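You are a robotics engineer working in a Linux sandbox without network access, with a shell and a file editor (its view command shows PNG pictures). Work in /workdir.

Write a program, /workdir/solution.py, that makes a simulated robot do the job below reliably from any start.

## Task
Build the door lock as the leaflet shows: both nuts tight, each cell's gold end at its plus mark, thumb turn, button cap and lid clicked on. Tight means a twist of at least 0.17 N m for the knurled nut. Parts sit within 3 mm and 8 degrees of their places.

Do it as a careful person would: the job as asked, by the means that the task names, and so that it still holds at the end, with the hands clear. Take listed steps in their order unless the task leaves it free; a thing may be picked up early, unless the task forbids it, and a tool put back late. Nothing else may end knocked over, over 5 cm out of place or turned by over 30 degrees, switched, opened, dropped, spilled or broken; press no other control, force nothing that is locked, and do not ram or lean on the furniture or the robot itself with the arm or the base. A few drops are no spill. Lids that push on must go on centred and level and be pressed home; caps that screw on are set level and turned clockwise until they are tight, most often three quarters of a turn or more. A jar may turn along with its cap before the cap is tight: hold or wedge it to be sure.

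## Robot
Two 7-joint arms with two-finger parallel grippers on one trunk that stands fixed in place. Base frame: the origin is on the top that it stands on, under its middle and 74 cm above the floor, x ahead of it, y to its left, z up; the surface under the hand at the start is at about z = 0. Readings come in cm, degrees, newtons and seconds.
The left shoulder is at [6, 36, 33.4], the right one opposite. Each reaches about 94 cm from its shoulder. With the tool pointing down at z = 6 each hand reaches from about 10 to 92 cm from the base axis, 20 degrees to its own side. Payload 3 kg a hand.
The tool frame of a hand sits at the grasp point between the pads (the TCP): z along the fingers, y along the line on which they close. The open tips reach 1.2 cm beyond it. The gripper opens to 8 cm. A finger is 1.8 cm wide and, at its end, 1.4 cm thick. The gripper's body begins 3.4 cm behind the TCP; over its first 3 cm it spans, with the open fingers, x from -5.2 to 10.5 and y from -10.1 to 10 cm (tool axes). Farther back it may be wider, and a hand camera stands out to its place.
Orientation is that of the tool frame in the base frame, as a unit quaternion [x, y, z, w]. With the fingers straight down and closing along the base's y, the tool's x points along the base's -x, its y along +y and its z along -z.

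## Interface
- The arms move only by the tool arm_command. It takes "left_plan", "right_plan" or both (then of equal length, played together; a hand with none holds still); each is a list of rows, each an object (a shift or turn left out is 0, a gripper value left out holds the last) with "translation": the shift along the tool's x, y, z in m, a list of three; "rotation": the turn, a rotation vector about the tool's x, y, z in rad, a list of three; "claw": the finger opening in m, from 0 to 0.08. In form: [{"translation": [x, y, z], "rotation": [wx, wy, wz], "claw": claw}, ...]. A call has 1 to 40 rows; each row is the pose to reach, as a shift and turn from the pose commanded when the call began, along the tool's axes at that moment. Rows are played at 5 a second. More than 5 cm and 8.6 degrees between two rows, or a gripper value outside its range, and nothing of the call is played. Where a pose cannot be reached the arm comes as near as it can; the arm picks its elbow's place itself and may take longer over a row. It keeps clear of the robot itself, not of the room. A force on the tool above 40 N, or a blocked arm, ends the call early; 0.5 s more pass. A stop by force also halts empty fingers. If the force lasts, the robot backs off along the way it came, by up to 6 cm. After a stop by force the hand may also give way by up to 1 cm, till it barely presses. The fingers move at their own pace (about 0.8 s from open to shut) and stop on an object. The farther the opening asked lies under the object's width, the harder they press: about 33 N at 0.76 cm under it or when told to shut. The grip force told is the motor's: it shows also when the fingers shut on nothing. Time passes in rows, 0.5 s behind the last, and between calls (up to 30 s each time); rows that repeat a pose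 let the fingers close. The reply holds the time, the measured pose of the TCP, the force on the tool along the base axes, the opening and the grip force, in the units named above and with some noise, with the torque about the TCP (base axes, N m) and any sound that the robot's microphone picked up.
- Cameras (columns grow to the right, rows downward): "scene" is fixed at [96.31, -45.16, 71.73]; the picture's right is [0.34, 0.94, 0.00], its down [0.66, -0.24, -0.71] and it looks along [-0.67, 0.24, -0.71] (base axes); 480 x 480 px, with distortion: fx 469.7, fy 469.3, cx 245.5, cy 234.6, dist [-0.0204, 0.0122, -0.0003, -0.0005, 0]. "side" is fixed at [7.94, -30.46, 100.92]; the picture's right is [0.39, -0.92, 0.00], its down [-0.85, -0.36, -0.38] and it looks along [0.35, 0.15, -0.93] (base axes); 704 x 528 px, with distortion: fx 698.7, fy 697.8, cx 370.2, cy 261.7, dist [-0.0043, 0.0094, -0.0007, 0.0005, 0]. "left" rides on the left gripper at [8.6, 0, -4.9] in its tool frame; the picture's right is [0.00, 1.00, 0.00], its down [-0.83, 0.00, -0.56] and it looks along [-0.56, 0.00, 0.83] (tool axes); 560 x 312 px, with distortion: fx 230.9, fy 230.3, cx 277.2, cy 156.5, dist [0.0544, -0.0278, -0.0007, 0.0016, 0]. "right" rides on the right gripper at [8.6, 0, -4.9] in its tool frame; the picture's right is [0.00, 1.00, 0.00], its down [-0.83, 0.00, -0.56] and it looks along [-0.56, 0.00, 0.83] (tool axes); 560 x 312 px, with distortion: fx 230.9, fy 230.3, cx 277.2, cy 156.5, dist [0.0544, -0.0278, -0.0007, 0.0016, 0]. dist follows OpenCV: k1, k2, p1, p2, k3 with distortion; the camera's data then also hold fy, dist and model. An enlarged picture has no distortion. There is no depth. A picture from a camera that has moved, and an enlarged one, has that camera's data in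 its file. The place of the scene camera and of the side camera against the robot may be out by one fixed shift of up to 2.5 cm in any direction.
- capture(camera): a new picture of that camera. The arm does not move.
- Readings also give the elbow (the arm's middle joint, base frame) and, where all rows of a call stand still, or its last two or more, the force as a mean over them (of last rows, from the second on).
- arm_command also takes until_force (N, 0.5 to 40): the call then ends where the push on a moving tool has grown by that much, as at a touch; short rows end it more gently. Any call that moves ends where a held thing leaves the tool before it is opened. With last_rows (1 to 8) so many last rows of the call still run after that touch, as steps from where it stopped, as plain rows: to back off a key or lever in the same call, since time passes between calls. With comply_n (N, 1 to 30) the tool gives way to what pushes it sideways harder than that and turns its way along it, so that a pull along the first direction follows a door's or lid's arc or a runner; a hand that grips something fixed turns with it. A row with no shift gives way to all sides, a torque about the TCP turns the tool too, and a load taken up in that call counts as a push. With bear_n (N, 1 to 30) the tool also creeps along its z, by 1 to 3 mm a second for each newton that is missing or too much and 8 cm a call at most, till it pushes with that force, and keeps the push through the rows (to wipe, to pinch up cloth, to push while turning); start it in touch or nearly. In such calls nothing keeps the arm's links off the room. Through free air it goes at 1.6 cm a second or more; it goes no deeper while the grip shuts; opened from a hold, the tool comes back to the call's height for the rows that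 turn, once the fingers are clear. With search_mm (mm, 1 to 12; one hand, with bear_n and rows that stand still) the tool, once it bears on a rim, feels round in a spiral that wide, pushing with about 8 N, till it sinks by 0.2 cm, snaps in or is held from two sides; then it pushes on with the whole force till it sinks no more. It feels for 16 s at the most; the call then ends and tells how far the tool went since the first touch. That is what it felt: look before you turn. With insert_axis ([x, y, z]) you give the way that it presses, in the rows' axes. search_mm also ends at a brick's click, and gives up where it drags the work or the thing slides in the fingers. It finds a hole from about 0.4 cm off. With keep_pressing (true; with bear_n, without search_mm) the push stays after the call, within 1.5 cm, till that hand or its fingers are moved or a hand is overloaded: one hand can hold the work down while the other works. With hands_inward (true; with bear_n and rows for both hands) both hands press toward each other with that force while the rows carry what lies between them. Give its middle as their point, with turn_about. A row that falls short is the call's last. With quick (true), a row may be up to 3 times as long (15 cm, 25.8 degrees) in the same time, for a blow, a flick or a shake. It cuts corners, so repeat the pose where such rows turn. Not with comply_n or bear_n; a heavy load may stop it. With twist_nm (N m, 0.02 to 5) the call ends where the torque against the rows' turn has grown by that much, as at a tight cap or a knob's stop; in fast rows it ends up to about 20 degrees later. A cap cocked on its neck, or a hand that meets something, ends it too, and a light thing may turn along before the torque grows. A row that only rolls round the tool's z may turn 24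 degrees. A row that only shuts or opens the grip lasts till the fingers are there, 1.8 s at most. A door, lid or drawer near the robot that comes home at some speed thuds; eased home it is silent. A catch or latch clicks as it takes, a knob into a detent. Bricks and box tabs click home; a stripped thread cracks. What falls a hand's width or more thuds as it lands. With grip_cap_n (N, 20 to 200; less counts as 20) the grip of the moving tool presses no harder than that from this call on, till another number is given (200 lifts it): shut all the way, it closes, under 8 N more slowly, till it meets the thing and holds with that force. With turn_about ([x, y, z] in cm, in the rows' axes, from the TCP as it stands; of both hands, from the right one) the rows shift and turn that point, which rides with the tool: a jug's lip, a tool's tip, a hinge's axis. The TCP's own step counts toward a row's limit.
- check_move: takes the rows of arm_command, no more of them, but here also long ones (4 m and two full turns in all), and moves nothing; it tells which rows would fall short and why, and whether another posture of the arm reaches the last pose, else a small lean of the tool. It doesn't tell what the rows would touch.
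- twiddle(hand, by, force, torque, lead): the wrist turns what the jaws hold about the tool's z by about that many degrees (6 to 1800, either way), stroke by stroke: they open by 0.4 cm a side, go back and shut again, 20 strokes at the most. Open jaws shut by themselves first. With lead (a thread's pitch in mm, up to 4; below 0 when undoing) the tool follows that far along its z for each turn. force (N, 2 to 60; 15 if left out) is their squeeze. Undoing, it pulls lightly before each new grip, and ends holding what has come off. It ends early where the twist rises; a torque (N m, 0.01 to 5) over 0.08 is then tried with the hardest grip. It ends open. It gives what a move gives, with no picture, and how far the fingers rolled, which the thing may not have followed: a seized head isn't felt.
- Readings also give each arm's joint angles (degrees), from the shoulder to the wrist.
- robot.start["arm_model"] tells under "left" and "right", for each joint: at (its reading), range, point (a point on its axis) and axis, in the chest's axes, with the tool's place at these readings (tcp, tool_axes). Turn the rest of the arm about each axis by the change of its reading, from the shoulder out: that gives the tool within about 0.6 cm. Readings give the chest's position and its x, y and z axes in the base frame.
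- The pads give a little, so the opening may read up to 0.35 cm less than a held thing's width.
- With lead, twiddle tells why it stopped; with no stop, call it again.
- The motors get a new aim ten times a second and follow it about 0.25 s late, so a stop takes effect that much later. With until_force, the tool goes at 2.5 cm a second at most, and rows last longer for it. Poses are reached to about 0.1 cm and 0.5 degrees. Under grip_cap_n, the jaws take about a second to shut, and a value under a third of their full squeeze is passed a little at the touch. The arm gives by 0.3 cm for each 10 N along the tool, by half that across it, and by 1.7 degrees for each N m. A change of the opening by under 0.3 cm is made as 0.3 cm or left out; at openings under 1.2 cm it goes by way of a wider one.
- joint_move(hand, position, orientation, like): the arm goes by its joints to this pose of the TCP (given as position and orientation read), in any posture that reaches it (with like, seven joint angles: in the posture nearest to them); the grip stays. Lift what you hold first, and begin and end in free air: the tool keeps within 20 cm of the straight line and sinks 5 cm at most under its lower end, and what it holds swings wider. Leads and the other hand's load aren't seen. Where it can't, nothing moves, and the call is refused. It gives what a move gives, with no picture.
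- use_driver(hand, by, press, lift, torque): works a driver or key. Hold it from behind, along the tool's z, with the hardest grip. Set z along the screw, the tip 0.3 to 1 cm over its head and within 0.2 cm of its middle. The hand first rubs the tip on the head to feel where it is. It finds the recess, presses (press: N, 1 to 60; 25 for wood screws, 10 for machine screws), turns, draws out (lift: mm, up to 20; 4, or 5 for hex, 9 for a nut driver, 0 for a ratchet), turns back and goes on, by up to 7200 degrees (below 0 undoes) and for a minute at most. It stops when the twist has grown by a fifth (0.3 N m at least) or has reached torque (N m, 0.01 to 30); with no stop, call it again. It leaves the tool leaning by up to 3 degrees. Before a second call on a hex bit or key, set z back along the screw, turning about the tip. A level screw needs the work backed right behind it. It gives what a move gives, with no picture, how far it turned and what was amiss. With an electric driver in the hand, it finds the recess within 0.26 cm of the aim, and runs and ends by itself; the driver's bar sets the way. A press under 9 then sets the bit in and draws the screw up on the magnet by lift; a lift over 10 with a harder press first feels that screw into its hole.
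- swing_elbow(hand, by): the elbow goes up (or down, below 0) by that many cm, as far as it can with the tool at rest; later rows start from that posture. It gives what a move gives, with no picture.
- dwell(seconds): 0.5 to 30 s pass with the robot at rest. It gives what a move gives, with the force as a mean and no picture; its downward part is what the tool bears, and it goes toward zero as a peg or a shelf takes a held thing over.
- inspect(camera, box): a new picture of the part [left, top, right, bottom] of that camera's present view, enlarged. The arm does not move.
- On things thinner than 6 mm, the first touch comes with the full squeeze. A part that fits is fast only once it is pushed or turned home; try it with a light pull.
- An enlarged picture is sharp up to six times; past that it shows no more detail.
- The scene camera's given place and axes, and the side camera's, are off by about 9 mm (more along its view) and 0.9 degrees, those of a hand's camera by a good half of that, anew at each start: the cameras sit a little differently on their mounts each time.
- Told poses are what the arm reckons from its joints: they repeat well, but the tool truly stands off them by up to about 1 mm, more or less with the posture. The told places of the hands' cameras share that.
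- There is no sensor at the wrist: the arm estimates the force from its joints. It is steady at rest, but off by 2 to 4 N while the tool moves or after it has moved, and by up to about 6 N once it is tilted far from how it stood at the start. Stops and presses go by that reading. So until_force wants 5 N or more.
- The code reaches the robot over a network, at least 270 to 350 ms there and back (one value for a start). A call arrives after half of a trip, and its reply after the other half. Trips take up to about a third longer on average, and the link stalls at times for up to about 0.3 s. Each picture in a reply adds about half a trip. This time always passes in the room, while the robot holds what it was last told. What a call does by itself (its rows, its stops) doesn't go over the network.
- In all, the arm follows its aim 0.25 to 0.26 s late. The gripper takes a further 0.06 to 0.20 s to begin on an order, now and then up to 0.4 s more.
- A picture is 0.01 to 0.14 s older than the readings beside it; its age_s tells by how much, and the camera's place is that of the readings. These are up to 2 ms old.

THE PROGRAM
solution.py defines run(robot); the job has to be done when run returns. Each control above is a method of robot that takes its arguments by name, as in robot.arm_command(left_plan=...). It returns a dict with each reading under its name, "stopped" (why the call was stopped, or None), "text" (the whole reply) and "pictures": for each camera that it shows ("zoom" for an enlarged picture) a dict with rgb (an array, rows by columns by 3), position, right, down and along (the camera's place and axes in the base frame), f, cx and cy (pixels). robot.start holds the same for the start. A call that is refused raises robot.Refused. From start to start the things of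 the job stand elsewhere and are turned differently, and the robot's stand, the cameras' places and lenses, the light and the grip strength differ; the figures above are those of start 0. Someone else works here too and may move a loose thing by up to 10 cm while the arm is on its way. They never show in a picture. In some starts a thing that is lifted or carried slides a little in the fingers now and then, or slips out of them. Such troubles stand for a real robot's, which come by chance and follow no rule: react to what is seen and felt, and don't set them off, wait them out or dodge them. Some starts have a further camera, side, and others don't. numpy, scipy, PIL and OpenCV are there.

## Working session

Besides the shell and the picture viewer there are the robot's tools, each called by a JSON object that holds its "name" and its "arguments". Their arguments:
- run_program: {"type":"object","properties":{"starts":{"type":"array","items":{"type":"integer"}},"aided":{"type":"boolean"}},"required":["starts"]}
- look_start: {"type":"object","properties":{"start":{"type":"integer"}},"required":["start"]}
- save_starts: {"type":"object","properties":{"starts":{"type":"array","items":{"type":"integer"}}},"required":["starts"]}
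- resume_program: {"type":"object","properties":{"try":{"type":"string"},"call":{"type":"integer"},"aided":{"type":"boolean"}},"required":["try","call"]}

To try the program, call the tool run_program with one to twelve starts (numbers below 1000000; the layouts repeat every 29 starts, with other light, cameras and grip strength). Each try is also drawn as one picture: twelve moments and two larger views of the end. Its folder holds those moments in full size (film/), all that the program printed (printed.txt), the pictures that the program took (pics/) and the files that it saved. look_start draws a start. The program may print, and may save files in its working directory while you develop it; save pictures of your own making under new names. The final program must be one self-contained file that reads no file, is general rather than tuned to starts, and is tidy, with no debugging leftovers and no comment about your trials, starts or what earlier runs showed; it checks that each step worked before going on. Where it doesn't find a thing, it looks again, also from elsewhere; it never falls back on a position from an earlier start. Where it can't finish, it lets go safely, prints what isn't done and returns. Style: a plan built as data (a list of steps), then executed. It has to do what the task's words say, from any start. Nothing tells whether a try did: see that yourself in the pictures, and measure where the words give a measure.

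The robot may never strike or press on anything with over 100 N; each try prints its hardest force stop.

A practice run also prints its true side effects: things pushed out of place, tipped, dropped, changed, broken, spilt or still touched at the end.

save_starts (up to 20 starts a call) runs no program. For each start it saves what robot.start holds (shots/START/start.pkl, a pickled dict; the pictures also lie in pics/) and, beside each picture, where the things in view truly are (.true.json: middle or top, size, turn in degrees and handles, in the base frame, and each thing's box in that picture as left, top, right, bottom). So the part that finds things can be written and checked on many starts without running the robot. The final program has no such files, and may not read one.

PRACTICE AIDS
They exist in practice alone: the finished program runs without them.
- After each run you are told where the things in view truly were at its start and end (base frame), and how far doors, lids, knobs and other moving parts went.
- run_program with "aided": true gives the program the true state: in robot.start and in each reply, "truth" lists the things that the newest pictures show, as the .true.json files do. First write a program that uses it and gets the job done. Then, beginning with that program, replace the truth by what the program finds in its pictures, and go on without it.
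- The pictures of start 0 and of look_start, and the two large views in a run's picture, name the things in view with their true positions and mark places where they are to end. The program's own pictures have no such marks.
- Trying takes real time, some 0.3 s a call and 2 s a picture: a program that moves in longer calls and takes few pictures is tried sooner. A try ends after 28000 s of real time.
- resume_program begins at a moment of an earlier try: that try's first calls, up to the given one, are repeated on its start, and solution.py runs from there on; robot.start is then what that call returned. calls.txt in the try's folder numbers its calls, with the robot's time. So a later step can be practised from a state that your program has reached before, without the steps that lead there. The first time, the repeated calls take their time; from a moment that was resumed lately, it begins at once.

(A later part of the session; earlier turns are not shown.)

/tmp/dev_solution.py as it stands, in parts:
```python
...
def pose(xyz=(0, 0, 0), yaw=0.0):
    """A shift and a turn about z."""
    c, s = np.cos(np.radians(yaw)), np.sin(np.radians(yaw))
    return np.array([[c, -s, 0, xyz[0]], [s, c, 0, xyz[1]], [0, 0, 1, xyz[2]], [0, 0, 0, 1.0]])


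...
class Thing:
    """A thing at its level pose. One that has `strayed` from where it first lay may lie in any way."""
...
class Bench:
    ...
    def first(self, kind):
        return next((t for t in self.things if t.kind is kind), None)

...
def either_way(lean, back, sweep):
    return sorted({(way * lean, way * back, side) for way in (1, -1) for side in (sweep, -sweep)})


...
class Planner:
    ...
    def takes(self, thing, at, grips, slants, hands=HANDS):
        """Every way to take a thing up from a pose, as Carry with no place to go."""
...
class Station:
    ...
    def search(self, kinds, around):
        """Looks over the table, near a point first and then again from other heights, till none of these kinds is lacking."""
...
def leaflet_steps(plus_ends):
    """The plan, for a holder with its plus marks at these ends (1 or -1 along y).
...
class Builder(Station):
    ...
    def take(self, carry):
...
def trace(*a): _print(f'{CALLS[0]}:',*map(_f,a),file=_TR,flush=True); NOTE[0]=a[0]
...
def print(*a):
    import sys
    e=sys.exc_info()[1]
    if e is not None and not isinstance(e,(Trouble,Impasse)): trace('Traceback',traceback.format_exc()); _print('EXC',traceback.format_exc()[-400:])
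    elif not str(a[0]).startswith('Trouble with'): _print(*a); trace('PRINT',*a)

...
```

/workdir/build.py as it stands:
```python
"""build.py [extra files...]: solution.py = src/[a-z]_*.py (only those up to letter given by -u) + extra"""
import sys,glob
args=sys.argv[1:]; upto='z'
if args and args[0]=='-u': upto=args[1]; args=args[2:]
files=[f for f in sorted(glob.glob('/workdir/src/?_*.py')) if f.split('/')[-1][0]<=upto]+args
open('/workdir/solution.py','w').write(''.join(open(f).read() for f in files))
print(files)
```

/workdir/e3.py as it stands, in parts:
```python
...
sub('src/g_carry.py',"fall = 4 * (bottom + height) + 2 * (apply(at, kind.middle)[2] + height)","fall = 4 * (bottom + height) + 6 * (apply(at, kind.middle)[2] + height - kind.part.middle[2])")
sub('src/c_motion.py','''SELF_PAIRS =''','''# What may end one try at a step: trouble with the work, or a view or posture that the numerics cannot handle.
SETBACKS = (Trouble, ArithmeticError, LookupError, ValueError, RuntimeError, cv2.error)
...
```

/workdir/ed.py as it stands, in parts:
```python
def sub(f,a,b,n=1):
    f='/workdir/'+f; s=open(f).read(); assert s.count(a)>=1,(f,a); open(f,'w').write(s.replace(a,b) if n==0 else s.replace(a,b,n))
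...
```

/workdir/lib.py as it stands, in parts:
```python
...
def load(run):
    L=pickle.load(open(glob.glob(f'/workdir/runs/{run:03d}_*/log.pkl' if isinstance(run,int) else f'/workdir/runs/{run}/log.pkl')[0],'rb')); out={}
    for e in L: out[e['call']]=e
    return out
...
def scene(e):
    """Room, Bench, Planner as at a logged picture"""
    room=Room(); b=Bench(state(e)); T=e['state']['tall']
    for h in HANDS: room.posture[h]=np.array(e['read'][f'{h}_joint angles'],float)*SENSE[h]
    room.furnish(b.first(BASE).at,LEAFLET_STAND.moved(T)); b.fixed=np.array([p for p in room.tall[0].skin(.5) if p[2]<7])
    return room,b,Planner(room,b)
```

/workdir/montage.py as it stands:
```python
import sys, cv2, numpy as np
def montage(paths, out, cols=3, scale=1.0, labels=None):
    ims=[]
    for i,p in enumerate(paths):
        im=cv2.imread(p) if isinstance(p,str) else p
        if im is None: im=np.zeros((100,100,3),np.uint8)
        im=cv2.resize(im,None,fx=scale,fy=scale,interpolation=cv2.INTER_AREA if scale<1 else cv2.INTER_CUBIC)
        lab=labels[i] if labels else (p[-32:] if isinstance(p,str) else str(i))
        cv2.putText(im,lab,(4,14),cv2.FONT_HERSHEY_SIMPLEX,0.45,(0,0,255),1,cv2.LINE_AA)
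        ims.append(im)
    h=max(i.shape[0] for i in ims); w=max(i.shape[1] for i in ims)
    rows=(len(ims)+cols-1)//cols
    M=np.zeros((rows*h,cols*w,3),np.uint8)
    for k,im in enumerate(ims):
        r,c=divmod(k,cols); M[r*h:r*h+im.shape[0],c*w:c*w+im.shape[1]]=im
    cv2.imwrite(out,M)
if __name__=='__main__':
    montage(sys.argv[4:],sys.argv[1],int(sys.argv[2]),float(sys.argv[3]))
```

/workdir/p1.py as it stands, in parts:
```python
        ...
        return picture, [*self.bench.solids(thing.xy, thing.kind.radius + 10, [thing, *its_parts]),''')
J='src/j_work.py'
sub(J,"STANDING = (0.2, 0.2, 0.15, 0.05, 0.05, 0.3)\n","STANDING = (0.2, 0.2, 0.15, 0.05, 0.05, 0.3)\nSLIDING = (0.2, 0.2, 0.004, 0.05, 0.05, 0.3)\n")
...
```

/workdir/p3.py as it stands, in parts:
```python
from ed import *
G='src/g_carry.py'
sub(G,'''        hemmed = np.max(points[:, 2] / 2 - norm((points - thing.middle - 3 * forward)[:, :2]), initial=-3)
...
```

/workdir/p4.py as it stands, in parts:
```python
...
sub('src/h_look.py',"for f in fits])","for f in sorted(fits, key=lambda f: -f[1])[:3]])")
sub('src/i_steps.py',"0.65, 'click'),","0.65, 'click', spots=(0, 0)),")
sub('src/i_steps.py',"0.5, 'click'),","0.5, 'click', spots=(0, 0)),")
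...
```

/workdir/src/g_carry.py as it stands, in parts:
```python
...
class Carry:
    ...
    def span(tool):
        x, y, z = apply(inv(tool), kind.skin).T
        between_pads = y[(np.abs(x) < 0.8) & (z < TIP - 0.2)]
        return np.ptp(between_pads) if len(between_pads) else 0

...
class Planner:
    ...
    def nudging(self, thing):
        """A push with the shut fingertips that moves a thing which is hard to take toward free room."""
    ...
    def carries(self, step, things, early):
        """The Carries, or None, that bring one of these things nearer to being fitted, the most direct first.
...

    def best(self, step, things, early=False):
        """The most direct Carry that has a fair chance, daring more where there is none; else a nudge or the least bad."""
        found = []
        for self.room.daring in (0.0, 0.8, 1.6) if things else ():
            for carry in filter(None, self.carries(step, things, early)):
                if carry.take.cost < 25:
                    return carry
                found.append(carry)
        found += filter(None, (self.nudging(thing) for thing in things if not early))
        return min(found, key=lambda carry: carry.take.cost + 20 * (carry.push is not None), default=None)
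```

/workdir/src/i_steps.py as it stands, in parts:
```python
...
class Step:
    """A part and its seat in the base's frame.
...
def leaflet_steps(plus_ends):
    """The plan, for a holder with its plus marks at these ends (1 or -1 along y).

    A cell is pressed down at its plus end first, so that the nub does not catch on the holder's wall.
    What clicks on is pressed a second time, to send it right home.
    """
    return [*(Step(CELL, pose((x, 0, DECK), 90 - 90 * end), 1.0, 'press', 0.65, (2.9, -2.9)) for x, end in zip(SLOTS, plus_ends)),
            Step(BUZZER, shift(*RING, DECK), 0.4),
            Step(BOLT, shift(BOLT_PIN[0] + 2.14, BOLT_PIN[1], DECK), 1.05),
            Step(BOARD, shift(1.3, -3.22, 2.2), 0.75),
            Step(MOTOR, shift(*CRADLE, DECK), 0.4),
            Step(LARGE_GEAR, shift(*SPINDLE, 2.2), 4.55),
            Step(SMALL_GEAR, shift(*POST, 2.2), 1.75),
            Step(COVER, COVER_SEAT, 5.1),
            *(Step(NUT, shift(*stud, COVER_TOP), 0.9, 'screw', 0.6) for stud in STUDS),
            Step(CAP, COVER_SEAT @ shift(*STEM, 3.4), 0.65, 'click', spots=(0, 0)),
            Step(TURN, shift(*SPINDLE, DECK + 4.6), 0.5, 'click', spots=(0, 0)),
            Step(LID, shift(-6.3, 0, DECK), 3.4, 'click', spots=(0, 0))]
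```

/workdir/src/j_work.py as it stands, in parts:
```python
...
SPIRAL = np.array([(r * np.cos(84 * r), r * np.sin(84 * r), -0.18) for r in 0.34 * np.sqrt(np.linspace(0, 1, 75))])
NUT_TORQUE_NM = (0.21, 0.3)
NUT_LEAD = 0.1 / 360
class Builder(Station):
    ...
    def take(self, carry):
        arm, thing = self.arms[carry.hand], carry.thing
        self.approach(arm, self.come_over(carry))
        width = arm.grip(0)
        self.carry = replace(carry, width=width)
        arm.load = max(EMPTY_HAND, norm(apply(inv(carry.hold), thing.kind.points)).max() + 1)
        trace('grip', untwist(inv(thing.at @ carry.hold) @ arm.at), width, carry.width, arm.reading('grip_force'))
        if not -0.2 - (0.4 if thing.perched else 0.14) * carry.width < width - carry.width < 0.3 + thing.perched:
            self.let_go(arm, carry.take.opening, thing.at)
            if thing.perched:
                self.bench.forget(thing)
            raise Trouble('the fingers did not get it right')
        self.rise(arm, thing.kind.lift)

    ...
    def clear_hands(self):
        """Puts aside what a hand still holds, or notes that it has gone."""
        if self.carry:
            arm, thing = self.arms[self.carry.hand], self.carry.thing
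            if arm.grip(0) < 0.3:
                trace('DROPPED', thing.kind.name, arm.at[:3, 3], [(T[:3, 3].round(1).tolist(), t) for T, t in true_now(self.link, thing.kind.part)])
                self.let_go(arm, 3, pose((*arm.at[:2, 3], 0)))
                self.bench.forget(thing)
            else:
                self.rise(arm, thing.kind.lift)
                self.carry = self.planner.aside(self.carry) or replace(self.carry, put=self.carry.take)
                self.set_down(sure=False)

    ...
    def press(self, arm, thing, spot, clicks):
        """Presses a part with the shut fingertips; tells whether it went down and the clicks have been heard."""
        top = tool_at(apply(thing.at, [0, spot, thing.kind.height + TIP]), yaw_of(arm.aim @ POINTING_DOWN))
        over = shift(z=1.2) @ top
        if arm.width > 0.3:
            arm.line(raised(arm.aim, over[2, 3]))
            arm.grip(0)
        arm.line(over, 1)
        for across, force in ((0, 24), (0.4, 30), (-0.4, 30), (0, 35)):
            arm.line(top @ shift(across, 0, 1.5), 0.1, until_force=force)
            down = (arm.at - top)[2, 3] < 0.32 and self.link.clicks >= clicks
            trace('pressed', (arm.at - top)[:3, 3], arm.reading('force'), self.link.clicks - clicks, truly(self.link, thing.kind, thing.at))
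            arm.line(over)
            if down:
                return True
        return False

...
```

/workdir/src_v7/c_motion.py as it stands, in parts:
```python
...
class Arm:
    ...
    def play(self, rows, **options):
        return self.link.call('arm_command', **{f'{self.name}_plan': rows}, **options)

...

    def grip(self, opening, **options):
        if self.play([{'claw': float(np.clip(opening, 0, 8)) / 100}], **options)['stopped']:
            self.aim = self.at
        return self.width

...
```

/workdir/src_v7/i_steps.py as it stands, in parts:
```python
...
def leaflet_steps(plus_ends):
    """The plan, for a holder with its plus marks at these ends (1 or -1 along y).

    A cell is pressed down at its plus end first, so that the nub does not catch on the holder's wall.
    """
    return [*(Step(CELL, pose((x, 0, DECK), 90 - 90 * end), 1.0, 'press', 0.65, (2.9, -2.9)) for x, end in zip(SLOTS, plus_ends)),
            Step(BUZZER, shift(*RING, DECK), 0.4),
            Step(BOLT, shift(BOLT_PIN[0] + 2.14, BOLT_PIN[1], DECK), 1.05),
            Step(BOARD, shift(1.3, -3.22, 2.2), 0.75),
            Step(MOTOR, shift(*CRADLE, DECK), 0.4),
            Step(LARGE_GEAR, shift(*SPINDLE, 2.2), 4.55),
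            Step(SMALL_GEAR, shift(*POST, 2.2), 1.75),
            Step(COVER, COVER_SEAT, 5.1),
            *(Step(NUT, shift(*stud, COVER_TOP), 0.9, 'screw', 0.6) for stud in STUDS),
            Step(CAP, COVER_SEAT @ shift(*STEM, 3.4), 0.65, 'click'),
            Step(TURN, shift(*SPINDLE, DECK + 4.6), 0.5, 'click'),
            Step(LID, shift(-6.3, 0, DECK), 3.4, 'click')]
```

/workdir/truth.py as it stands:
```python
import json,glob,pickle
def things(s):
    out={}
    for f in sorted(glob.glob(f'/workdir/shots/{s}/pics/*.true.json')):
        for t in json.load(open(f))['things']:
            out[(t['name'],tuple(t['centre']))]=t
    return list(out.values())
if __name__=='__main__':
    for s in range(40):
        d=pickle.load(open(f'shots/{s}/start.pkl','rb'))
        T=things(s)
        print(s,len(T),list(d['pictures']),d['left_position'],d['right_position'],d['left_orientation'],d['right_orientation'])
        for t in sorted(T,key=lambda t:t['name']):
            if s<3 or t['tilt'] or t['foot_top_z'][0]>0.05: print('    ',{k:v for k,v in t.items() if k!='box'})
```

{"name": "resume_program", "arguments": {"try": "041_start70", "call": 320, "aided": true}}

```text
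start 70: the program ran to its end; ended at 627 s after 4 calls; force stops 0; side effects: dl buzzer is still touched; picture: runs/044_start70/film.png
truly, at the start (base frame, cm): dead bolt middle [38.4, -35.6, 0.7], turned 47.0 degrees; round buzzer middle [47.7, 0.2, 0.7], turned -138.0 degrees; worm motor middle [10.4, -6.7, 0.9], turned -162.0 degrees; large gear middle [16.9, 14.8, 0.8], turned -55.0 degrees; small gear middle [11.0, 12.4, 0.8], turned 123.0 degrees; circuit board middle [31.0, 22.4, 0.8], turned 6.0 degrees; lock cover middle [68.6, -31.9, 2.3], turned 61.0 degrees; teal cell middle [35.5, 10.1, 0.7], turned -89.0 degrees; teal cell middle [23.7, 8.6, 0.7], turned -8.0 degrees; teal cell middle [31.4, -2.2, 0.7], turned 97.0 degrees; teal cell middle [37.0, -2.3, 1.2], turned -45.0 degrees; knurled nut middle [31.9, -35.8, 0.7], turned -82.0 degrees; knurled nut middle [45.9, -35.9, 0.7], turned -67.0 degrees; thumb turn middle [48.3, -25.0, 1.1], turned 113.0 degrees; red button cap middle [46.0, -17.9, 0.6], turned -136.0 degrees; battery lid middle [44.8, -7.8, 1.6], turned -49.0 degrees
truly, at the end (base frame, cm): dead bolt middle [38.4, -35.6, 0.7], turned 47.0 degrees; round buzzer middle [47.7, 0.3, 0.7], turned -138.0 degrees; worm motor middle [10.4, -6.7, 0.9], turned -162.0 degrees; large gear middle [16.9, 14.8, 0.8], turned -55.0 degrees; small gear middle [11.0, 12.4, 0.8], turned 123.0 degrees; circuit board middle [31.0, 22.4, 0.8], turned 6.0 degrees; lock cover middle [68.6, -31.9, 2.3], turned 61.0 degrees; teal cell middle [27.6, -12.6, 2.3], turned -44.0 degrees; teal cell middle [28.8, -14.0, 2.3], turned 136.0 degrees; teal cell middle [26.2, -11.4, 2.3], turned 136.0 degrees; teal cell middle [24.9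, -10.2, 2.3], turned -44.0 degrees; knurled nut middle [31.9, -35.8, 0.7], turned -82.0 degrees; knurled nut middle [45.9, -35.9, 0.7], turned -67.0 degrees; thumb turn middle [48.3, -25.0, 1.1], turned 113.0 degrees; red button cap middle [46.0, -17.9, 0.6], turned -136.0 degrees; battery lid middle [44.8, -7.8, 1.6], turned -49.0 degrees
start None [47.75, 0.25, 1.85] [2.0, -2.3, 1.5] [0.4, 0.26, 0.18] 2.11 0.1 None
1.7 None [47.74, 0.25, 1.86] [2.0, -2.2, 1.4] [0.38, 0.26, 0.18] 1.72 0.1 None
capped None [47.75, 0.25, 1.86] [2.0, -2.4, 1.5] [0.41, 0.26, 0.19] 1.29 18.4 None
lifted None [47.75, 0.25, 1.86] [2.0, -2.2, 1.5] [0.4, 0.25, 0.19] 1.29 18.5 None
rest None [47.75, 0.25, 1.86] [2.0, -2.3, 1.4] [0.4, 0.25, 0.19] 1.29 18.6 None
```

```bash
cd /workdir && cat > solution.py <<'E'
def run(robot):
    def show(n,r): print(n,r['t'],r['stopped'], r['left_position'], r['left_force'], r['left_ft_torque'], r['left_gripper_width'], r['left_grip_force'], r.get('heard'))
    show('start',robot.start)
    show('cap 20',robot.arm_command(left_plan=[{'claw':0.0}],grip_cap_n=20))
    show('cap 40',robot.arm_command(left_plan=[{'claw':0.0}],grip_cap_n=40))
    show('cap 40, .4',robot.arm_command(left_plan=[{'claw':0.004}],grip_cap_n=40))
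    show('cap 200',robot.arm_command(left_plan=[{'claw':0.0}],grip_cap_n=200))
    show('open',robot.arm_command(left_plan=[{'claw':0.03}]))
    show('away',robot.arm_command(left_plan=[{'translation':[0.002,0,0]}]))
    for cap in (200,45,30,25):
        show(f'cap {cap}',robot.arm_command(left_plan=[{'claw':0.0}],grip_cap_n=cap))
        show('rest',robot.dwell(seconds=0.5))
        show('open',robot.arm_command(left_plan=[{'claw':0.03}]))
E
```

```text
(no output)
```

{"name": "resume_program", "arguments": {"try": "041_start70", "call": 320, "aided": true}}

```text
start 70: the program ran to its end; ended at 645 s after 18 calls; force stops 0; side effects: none; picture: runs/045_start70/film.png
truly, at the start (base frame, cm): dead bolt middle [38.4, -35.6, 0.7], turned 47.0 degrees; round buzzer middle [47.7, 0.2, 0.7], turned -138.0 degrees; worm motor middle [10.4, -6.7, 0.9], turned -162.0 degrees; large gear middle [16.9, 14.8, 0.8], turned -55.0 degrees; small gear middle [11.0, 12.4, 0.8], turned 123.0 degrees; circuit board middle [31.0, 22.4, 0.8], turned 6.0 degrees; lock cover middle [68.6, -31.9, 2.3], turned 61.0 degrees; teal cell middle [35.5, 10.1, 0.7], turned -89.0 degrees; teal cell middle [23.7, 8.6, 0.7], turned -8.0 degrees; teal cell middle [31.4, -2.2, 0.7], turned 97.0 degrees; teal cell middle [37.0, -2.3, 1.2], turned -45.0 degrees; knurled nut middle [31.9, -35.8, 0.7], turned -82.0 degrees; knurled nut middle [45.9, -35.9, 0.7], turned -67.0 degrees; thumb turn middle [48.3, -25.0, 1.1], turned 113.0 degrees; red button cap middle [46.0, -17.9, 0.6], turned -136.0 degrees; battery lid middle [44.8, -7.8, 1.6], turned -49.0 degrees
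truly, at the end (base frame, cm): dead bolt middle [38.4, -35.6, 0.7], turned 47.0 degrees; round buzzer middle [47.7, 0.3, 0.7], turned -137.0 degrees; worm motor middle [10.4, -6.7, 0.9], turned -162.0 degrees; large gear middle [16.9, 14.8, 0.8], turned -55.0 degrees; small gear middle [11.0, 12.4, 0.8], turned 123.0 degrees; circuit board middle [31.0, 22.4, 0.8], turned 6.0 degrees; lock cover middle [68.6, -31.9, 2.3], turned 61.0 degrees; teal cell middle [27.6, -12.6, 2.3], turned -44.0 degrees; teal cell middle [28.8, -14.0, 2.3], turned 136.0 degrees; teal cell middle [26.2, -11.4, 2.3], turned 136.0 degrees; teal cell middle [24.9, -10.2, 2.3], turned -44.0 degrees; knurled nut middle [31.9, -35.8, 0.7], turned -82.0 degrees; knurled nut middle [45.9, -35.9, 0.7], turned -67.0 degrees; thumb turn middle [48.3, -25.0, 1.1], turned 113.0 degrees; red button cap middle [46.0, -17.9, 0.6], turned -136.0 degrees; battery lid middle [44.8, -7.8, 1.6], turned -49.0 degrees
start 622.3 None [47.75, 0.25, 1.85] [2.0, -2.3, 1.5] [0.4, 0.26, 0.18] 2.11 0.1 None
cap 20 623.8 None [47.75, 0.25, 1.86] [2.1, -2.3, 1.4] [0.4, 0.27, 0.18] 1.29 19.5 None
cap 40 624.8 None [47.75, 0.25, 1.86] [2.0, -2.3, 1.5] [0.41, 0.26, 0.19] 1.29 19.1 None
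cap 40, .4 625.8 None [47.75, 0.25, 1.86] [2.0, -2.3, 1.5] [0.4, 0.25, 0.19] 1.29 19.2 None
cap 200 626.7 None [47.75, 0.25, 1.86] [2.0, -2.3, 1.5] [0.39, 0.25, 0.19] 1.29 19.3 None
open 628.1 None [47.75, 0.25, 1.86] [1.9, -2.3, 1.4] [0.39, 0.25, 0.19] 2.96 0.1 None
away 629.1 None [47.57, 0.09, 1.86] [1.7, 0.4, 0.3] [0.03, 0.31, -0.08] 2.96 0.0 None
cap 200 630.5 None [47.54, 0.07, 1.94] [0.2, -2.1, 1.8] [0.57, 0.07, 0.2] 1.21 30.2 None
rest 631.7 None [47.54, 0.07, 1.94] [0.3, -2.2, 2.2] [0.57, 0.09, 0.2] 1.21 30.0 None
open 632.9 None [47.54, 0.12, 1.88] [1.3, -2.2, -0.1] [0.42, 0.16, 0.16] 3.0 0.0 None
cap 45 634.1 None [47.54, 0.12, 1.88] [1.3, -2.2, 0.0] [0.43, 0.16, 0.17] 1.25 30.1 None
rest 635.4 None [47.54, 0.12, 1.88] [1.3, -2.2, -0.1] [0.41, 0.16, 0.15] 1.25 30.1 None
open 636.7 None [47.54, 0.12, 1.88] [1.3, -2.2, -0.1] [0.42, 0.15, 0.16] 2.96 0.1 None
cap 30 637.9 None [47.55, 0.12, 1.88] [1.3, -2.3, 0.0] [0.42, 0.14, 0.15] 1.29 29.8 None
rest 639.2 None [47.55, 0.12, 1.88] [1.3, -2.2, -0.1] [0.42, 0.15, 0.15] 1.29 30.0 None
open 640.5 None [47.54, 0.12, 1.87] [1.3, -2.2, -0.1] [0.41, 0.16, 0.14] 2.96 0.0 None
cap 25 642.6 None [47.55, 0.12, 1.87] [1.3, -2.3, -0.1] [0.43, 0.16, 0.16] 1.29 20.5 None
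rest 643.9 None [47.55, 0.12, 1.87] [1.2, -2.4, -0.1] [0.42, 0.15, 0.15] 1.29 19.9 None
open 645.0 None [47.55, 0.12, 1.87] [1.3, -2.2, -0.2] [0.42, 0.15, 0.16] 3.0 0.1 None
```

```bash
cd /workdir && for d in runs/04[01]_*; do grep -m3 " grip \[" $d/trace.txt | tail -1 | awk '{printf "%s ", $NF}'; done; echo; python - <<'E'
import re,glob,numpy as np,collections
# upward kick at closing, by kind
out=collections.defaultdict(list)
for f in sorted(glob.glob('/workdir/runs/03[5-9]*/trace.txt')+glob.glob('/workdir/runs/04[01]*/trace.txt')):
    k=None
    for l in open(f):
        m=re.search(r'== (.*) (direct|relay|righting|clearing|nudging)',l)
        if m: k=m[1]
        m=re.search(r' grip \[(.*?)\] (\S+) (\S+)',l)
        if m: v=list(map(float,m[1].split())); out[k].append((v[2],float(m[2])-float(m[3])))
for k,v in out.items():
    v=np.array(v); print(k,len(v),np.percentile(v[:,0],[0,5,50,95,100]).round(2),np.percentile(v[:,1],[0,5,50,95,100]).round(2))
E
```

```text
[29.70] [44.10] [40.40] [24.30] [45.40] [37.40] [28.80] [30.80] [41.20] [35.80] [24.70] [39.30] [25.00] [27.80] [28.20] [39.90] [26.20] [35.90] [38.80] [29.70] [39.40] [41.60] 
board 116 [-0.11 -0.06  0.    0.04  0.07] [-0.22 -0.19 -0.09 -0.07 -0.03]
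nut 157 [-0.08 -0.05 -0.01  0.05  0.07] [-0.49 -0.46 -0.38 -0.31 -0.29]
cell 325 [-0.68 -0.06 -0.01  0.03  0.06] [-5.07 -1.41 -0.1  -0.07 -0.06]
buzzer 78 [-0.42 -0.07 -0.01  0.03  0.07] [-1.46 -0.18 -0.14 -0.11 -0.1 ]
bolt 89 [-0.2  -0.05  0.    0.04  0.07] [-3.15 -1.82 -0.05 -0.02  0.01]
motor 92 [-0.08 -0.05 -0.01  0.03  0.04] [-0.31 -0.11 -0.08 -0.02 -0.01]
large gear 77 [-0.17 -0.05 -0.01  0.04  0.07] [-0.76 -0.37 -0.28 -0.22 -0.22]
small gear 65 [-0.24 -0.05 -0.01  0.03  0.08] [-0.65 -0.37 -0.11 -0.08 -0.08]
cover 122 [-0.12 -0.06 -0.01  0.04  0.05] [-0.68 -0.66 -0.63 -0.38 -0.38]
button cap 73 [-0.07 -0.05  0.    0.05  0.06] [-0.35 -0.18 -0.12 -0.1  -0.09]
thumb turn 82 [-0.1  -0.05 -0.01  0.03  0.05] [-0.13 -0.1  -0.07 -0.05 -0.04]
lid 55 [-0.25 -0.06 -0.01  0.04  0.07] [-0.66 -0.28 -0.09 -0.07 -0.07]
```

```bash
cd /workdir && cp -r src src_v8 && cat ed.py && python - <<'E'
from ed import *
sub('src/j_work.py',"((0, 24), (0.4, 30), (-0.4, 30), (0, 35))","((0, 29), (0.4, 31), (-0.4, 31), (0, 35))")
sub('src/i_steps.py',", 'click', spots=(0, 0)),\n            Step(TURN",", 'click'),\n            Step(TURN")
sub('src/i_steps.py',", 'click', spots=(0, 0)),\n            Step(LID",", 'click'),\n            Step(LID")
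sub('src/i_steps.py',", 'click', spots=(0, 0))]",", 'click')]")
sub('src/i_steps.py',"    What clicks on is pressed a second time, to send it right home.\n","")
sub('src/j_work.py',"        width = arm.grip(0)\n","        width = arm.grip(0, SOFT_GRIP_N)\n")
sub('src/j_work.py',"            if arm.grip(0) < 0.3:\n","            if arm.grip(0, SOFT_GRIP_N) < 0.3:\n")
sub('src/j_work.py',"NUT_TORQUE_NM = ","SOFT_GRIP_N = 24\nNUT_TORQUE_NM = ")
sub('src/c_motion.py',"""    def grip(self, opening, **options):
        if self.play([{'claw': float(np.clip(opening, 0, 8)) / 100}], **options)['stopped']:""","""    def grip(self, opening, most_n=200):
        if self.play([{'claw': float(np.clip(opening, 0, 8)) / 100}], grip_cap_n=most_n)['stopped']:""")
E
grep -n "\.grip(" src/*.py | cut -c1-150; tail -25 runs/041_start67/trace.txt | cut -c1-220
```

```text
def sub(f,a,b,n=1):
    f='/workdir/'+f; s=open(f).read(); assert s.count(a)>=1,(f,a); open(f,'w').write(s.replace(a,b) if n==0 else s.replace(a,b,n))
def span(f,a,b,new):
    f='/workdir/'+f; s=open(f).read(); i=s.index(a); j=s.index(b,i) if b else len(s); open(f,'w').write(s[:i]+new+s[j:])
src/c_motion.py:242:            if self.grip(wider) < wider - 0.15 or self.reading('grip_force') < 8:
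src/h_look.py:159:                arm.grip(8)
src/h_look.py:250:            arm.grip(7)
src/j_work.py:135:            arm.grip(8)
src/j_work.py:163:        arm.grip(carry.take.opening)
src/j_work.py:187:        width = arm.grip(0, SOFT_GRIP_N)
src/j_work.py:202:        arm.grip(0)
src/j_work.py:255:            if arm.grip(0, SOFT_GRIP_N) < 0.3:
src/j_work.py:382:            arm.grip(0)
src/j_work.py:407:        arm.grip(carry.put.opening)
src/j_work.py:413:            held = arm.grip(0) > NUT.grips[0].width - 0.7
src/j_work.py:416:            arm.grip(carry.put.opening)
912: stroke 10.29 True [0.02 -0.05 1.64] [0.70 1.30 -0.60] [-0.17 0.20 -0.15] 1.98 TRUE [-0.01 0.05 -0.13] 3 tilt 0
913: screwed 2211.70 2 1941.40
915: host [-0.02 0.05 -0.08 0.00 -0.00 0.08] 0.73
915: seated [0.02 -0.00 -0.02 0.36 0.02 -0.60] 0.90 1.00 1.00 TRUE [-0.03 -0.01 0.00] 3 tilt 0
915:    !! trouble: no hand can look there
915:    !! trouble: no hand can look there
915:    !! trouble: no hand can look there
915:    !! trouble: no hand can look there
915:    !! trouble: no hand can look there
915:    !! trouble: no hand can look there
919: station right [30.00 -6.00 0.70] 1970.60
920:   hit button cap 0.00 0.92
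921: examine button cap [14.66 -41.88 0.00] 0.00 0 ['0:0.75/0.90', '84:0.44/0.52', '84:0.50/0.60', '84:0.43/0.45', '84:0.26/0.26', '84:0.35/0.33', '84:0.30/0.30', '84:0.22/0.22', '84:0.37/0.37', '84:0.30/0.30', '84:0.29/
921:    !! trouble: no hand can look there
921:    !! trouble: no hand can look there
921:    !! trouble: no hand can look there
921:    !! trouble: no hand can look there
921:    !! trouble: no hand can look there
921:    !! trouble: no hand can look there
922: station right [30.00 -6.00 0.70] 1992.70
923:   hit button cap 0.00 0.86
924: examine button cap [14.60 -41.97 0.00] 0.00 0 ['0:0.72/0.87', '84:0.31/0.37', '84:0.49/0.57', '84:0.41/0.42', '84:0.23/0.23', '84:0.30/0.29', '84:0.26/0.26', '84:0.31/0.31', '84:0.37/0.37', '84:0.29/0.27', '84:0.37/
924: PRINT Stopped: no hand can take the button cap.
926: PRINT Not done: button cap, thumb turn, lid
926: END cpu 173.00
```

```bash
cd /workdir && cat > t_p7.py <<'E'
from lib import *
import time
steps=leaflet_steps((1,-1,1,-1))
L=load('041_start67'); e=L[921]; room,b,pl=scene(e); B=b.first(BASE).at
st=[s for s in steps if s.kind is CAP][0]
for xy in ((14.6,-41.9),(16,-36),(13,-28)):
    th=Thing(CAP,pose((*xy,0))); b.things=[t for t in b.things if t.kind is not CAP]+[th]
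    for d in (0,1.6,2.4,3.2,4):
        room.daring=d; t=time.time()
        out=[]
        for slant in SLANTS:
            tk=pl.takes(th,th.at,CAP.grips,either_way(*slant))
            if tk: out.append((slant,tk[0].hand,round(tk[0].take.cost)))
        print(xy,d,out,round(time.time()-t),flush=True)
print(room.parked)
E
python t_p7.py
```

```text
(14.6, -41.9) 0 [] 5
(14.6, -41.9) 1.6 [] 5
(14.6, -41.9) 2.4 [] 5
(14.6, -41.9) 3.2 [((53, 0, 0), 'right', 12)] 5
(14.6, -41.9) 4 [((25, 0.6, 0), 'left', 8), ((45, 0, 0), 'left', 8), ((45, 0.5, 0), 'left', 7), ((53, 0, 0), 'right', 11), ((45, 0, 1), 'left', 7)] 5
(16, -36) 0 [] 11
(16, -36) 1.6 [] 11
(16, -36) 2.4 [] 12
(16, -36) 3.2 [((15, 0, 1), 'left', 10)] 12
(16, -36) 4 [((15, 0.45, 0), 'left', 10), ((15, 0, 1), 'left', 7), ((25, 0, 1), 'left', 8)] 11
(13, -28) 0 [] 16
(13, -28) 1.6 [] 16
(13, -28) 2.4 [] 15
(13, -28) 3.2 [] 16
(13, -28) 4 [] 16
{'left': array([-30., -20.,   0.,  85.,   0., 115.,   0.]), 'right': array([-120.,  -20.,    0.,   85.,    0.,  115.,    0.])}
```

```bash
cd /workdir && python - <<'E'
from ed import *
span('src/g_carry.py','    def best(self, step',None,'''    def best(self, step, things, early=False):
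        """The most direct Carry that has a fair chance, daring more where there is none; else a nudge or the least bad."""
        found = []
        for darings in ((0.0, 0.8, 1.6), (3.2, 4.0)) if things else ():
            for self.room.daring in darings:
                for carry in filter(None, self.carries(step, things, early)):
                    if carry.take.cost < 25:
                        return carry
                    found.append(carry)
            found += filter(None, (self.nudging(thing) for thing in things if not early))
            if found or early:
                break
        return min(found, key=lambda carry: carry.take.cost + 20 * (carry.push is not None), default=None)
''')
E
python mkresume.py 041_start67:915 && python smoke.py | tail -3; cat exp/full.py; cat smoke.py
```

```text
['/workdir/src/a_geom.py', '/workdir/src/b_arm.py', '/workdir/src/c_motion.py', '/workdir/src/d_shapes.py', '/workdir/src/e_vision.py', '/workdir/src/f_bench.py', '/workdir/src/g_carry.py', '/workdir/src/h_look.py', '/workdir/src/i_steps.py', '/workdir/src/j_work.py', 'exp/dev.py', 'exp/_state.py', 'exp/resume.py', 'exp/full.py']
041_start67 1943.8 [('base', True), ('lid', False), ('cell', True), ('cell', True), ('cell', True), ('buzzer', True), ('bolt', True), ('cell', True), ('large gear', True), ('nut', True), ('small gear', True), ('motor', True), ('rack', False), ('thumb turn', False), ('cover', True), ('nut', True), ('board', True), ('button cap', False)]
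first call capture

_run=run
def run(robot):
    c0=_time.process_time()
    for c,p in robot.start['pictures'].items(): LOG.append(dict(call=-1-len(LOG),cam=c,box=None,pic=dict(p,rgb=cv2.imencode('.png',p['rgb'])[1]),read={a:v for a,v in robot.start.items() if a not in('pictures','arm_model')},state=None))
    try: _run(robot)
    except Exception: trace(traceback.format_exc()); print('CRASH',traceback.format_exc()[-300:])
    save(); trace('END cpu',_time.process_time()-c0)
"""runs solution.py offline against a stub robot till its first calls"""
import pickle,runpy,os,tempfile,sys
class Stop(BaseException): pass
class R:
    class Refused(Exception): pass
    start=pickle.load(open('/workdir/shots/3/start.pkl','rb'))
    def __getattr__(s,n):
        def f(**k): sys.stdout.write(f'first call {n}\n'); sys.stdout.flush(); os._exit(0)
        return f
os.chdir(tempfile.mkdtemp()); runpy.run_path('/workdir/solution.py')['run'](R())
```

{"name": "resume_program", "arguments": {"try": "041_start67", "call": 915, "aided": true}}

```text
start 67: the program ran to its end; ended at 2983 s after 200 calls; force stops 0; side effects: none; picture: runs/046_start67/film.png
truly, at the start (base frame, cm): dead bolt middle [27.5, -40.6, 0.7], turned -133.0 degrees; round buzzer middle [13.0, -20.5, 0.7], turned -56.0 degrees; worm motor middle [15.5, 9.2, 0.9], turned 116.0 degrees; large gear middle [23.9, 9.0, 0.8], turned -119.0 degrees; small gear middle [36.5, 10.5, 0.8], turned -128.0 degrees; circuit board middle [51.1, 11.7, 0.8], turned 135.0 degrees; lock cover middle [41.6, -58.8, 2.3], turned 71.0 degrees; teal cell middle [22.8, -3.9, 0.7], turned -77.0 degrees; teal cell middle [35.9, 1.5, 0.7], turned -13.0 degrees; teal cell middle [47.1, -5.0, 0.7], turned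 18.0 degrees; teal cell middle [35.5, -12.7, 0.7], turned 118.0 degrees; knurled nut middle [19.7, -46.7, 0.7], turned -59.0 degrees; knurled nut middle [37.3, -40.8, 0.7], turned 101.0 degrees; thumb turn middle [46.7, -36.1, 1.1], turned -53.0 degrees; red button cap middle [19.6, -35.3, 0.6], turned 76.0 degrees; battery lid middle [40.2, -26.2, 1.6], turned -136.0 degrees
truly, at the end (base frame, cm): dead bolt middle [23.1, -27.5, 2.3], turned -90.0 degrees; round buzzer middle [29.8, -25.6, 2.3], turned -98.0 degrees; worm motor middle [28.7, -20.9, 2.5], turned -90.0 degrees; large gear middle [26.5, -23.0, 3.0], turned 8.0 degrees; small gear middle [27.2, -25.9, 3.0], turned -173.0 degrees; lock cover middle [25.5, -23.1, 3.9], turned -90.0 degrees; teal cell middle [25.5, -13.4, 2.3], turned -89.0 degrees; teal cell middle [25.5, -9.8, 2.3], turned -89.0 degrees; teal cell middle [25.6, -11.7, 2.3], turned 90.0 degrees; teal cell middle [25.6, -15.2, 2.3], turned 90.0 degrees; knurled nut middle [26.0, -18.1, 5.7], turned -169.0 degrees; knurled nut middle [29.5, -28.1, 5.7], turned 57.0 degrees; thumb turn middle [46.7, -36.1, 1.1], turned -53.0 degrees; red button cap middle [14.6, -41.8, 0.6], turned 73.0 degrees; battery lid middle [40.2, -26.2, 1.6], turned -136.0 degrees
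Stopped: the button cap could not be fitted.
Not done: button cap, thumb turn, lid
```

```bash
cd /workdir && grep -v "can look there" runs/046_start67/trace.txt | cut -c1-330 | head -24
```

```text
918: == button cap relay right 29.46 1.90 53.00 1947.10 daring 3.20 
927: examine button cap [14.54 -41.87 0.00] -30.23 0 ['0:0.82/0.99'] TRUE [0.02 -0.11 0.00] 2 tilt 0
929: near [-0.06 0.03 -0.05 -0.00 0.00 -0.23] 0.99 TRUE [-0.02 -0.04 -0.05] 2 tilt 0
930:    !! trouble: the right hand did not get where it was sent right hand out of reach, approached as far as the arm can: row 7 (row 7: the arm would meet the robot's body; short by 0.5 cm and 0.0 degrees) {'right_position': [15.78, -42.46, 2.4], 'right_force': [0.0, -0.8, 1.4], 'right_joint angles': [-21.9, 18.6, -7.7, 166.2,
930: audit 0 0 []
930: == button cap relay left 19.16 1.90 25.00 2002.70 daring 4.00 
937:    !! trouble: joint_move was refused: it found no way there; nothing moved
936: REFUSED joint_move joint_move was refused: it found no way there; nothing moved [20.67 -40.21 13.18] [48.34 67.17 46.28 60.93 -18.83 63.72 -85.00]
936: audit 0 0 []
936: == button cap relay left 20.98 1.90 45.00 2044.10 daring 4.00 
940: examine button cap [14.58 -41.84 -0.05] 14.97 0 ['0:0.87/1.04'] TRUE [-0.05 -0.05 0.00] 3 tilt 0
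941:    !! trouble: the left hand did not get where it was sent left hand out of reach, approached as far as the arm can: row 27 (row 27: the arm would meet the robot's body; short by 0.5 cm and 0.0 degrees) {'left_position': [18.15, -40.89, 4.88], 'left_force': [1.7, -0.1, -1.2], 'left_joint angles': [66.7, 71.7, 10.6, 51.5, 38
941: audit 0 0 []
941: == button cap relay right 30.82 1.90 53.00 2085.20 daring 3.20 
952: examine button cap [14.55 -41.85 0.00] -59.48 0 ['0:0.79/0.94'] TRUE [0.01 -0.15 0.00] 2 tilt 0
954: near [-0.09 0.03 -0.03 -0.00 0.00 0.79] 0.85 TRUE [-0.01 -0.06 -0.03] 3 tilt 0
955:    !! trouble: the right hand did not get where it was sent right hand out of reach, approached as far as the arm can: row 6 (row 6: the arm would meet the robot's body; short by 0.4 cm and 0.0 degrees) {'right_position': [15.39, -43.15, 2.7], 'right_force': [-0.3, -0.5, -0.2], 'right_joint angles': [-124.3, 38.3, 51.7, 164
955: audit 0 0 []
955: == button cap relay left 40.67 1.90 45.00 2142.80 daring 4.00 
965: examine button cap [14.59 -41.86 -0.03] 30.79 0 ['0:0.84/1.01'] TRUE [-0.08 -0.08 0.00] 2 tilt 0
966:    !! trouble: the left hand did not get where it was sent left hand out of reach, approached as far as the arm can: row 24 (row 24: the arm would meet the robot's body; short by 0.5 cm and 0.0 degrees) {'left_position': [19.92, -41.73, 5.97], 'left_force': [3.5, 0.4, 0.0], 'left_joint angles': [80.6, 65.6, -14.3, 62.0, 69.
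966: audit 0 0 []
966: == button cap relay left 29.41 1.90 25.00 2199.80 daring 4.00 
974: examine button cap [14.52 -41.88 0.00] -165.09 0 ['0:0.98/1.18'] TRUE [-0.01 -0.05 0.00] 1 tilt 0
```

```bash
cd /workdir && cp src_v8/g_carry.py src/g_carry.py && python build.py exp/dev.py exp/full.py >/dev/null && python smoke.py | tail -1
```

```text
first call joint_move
```

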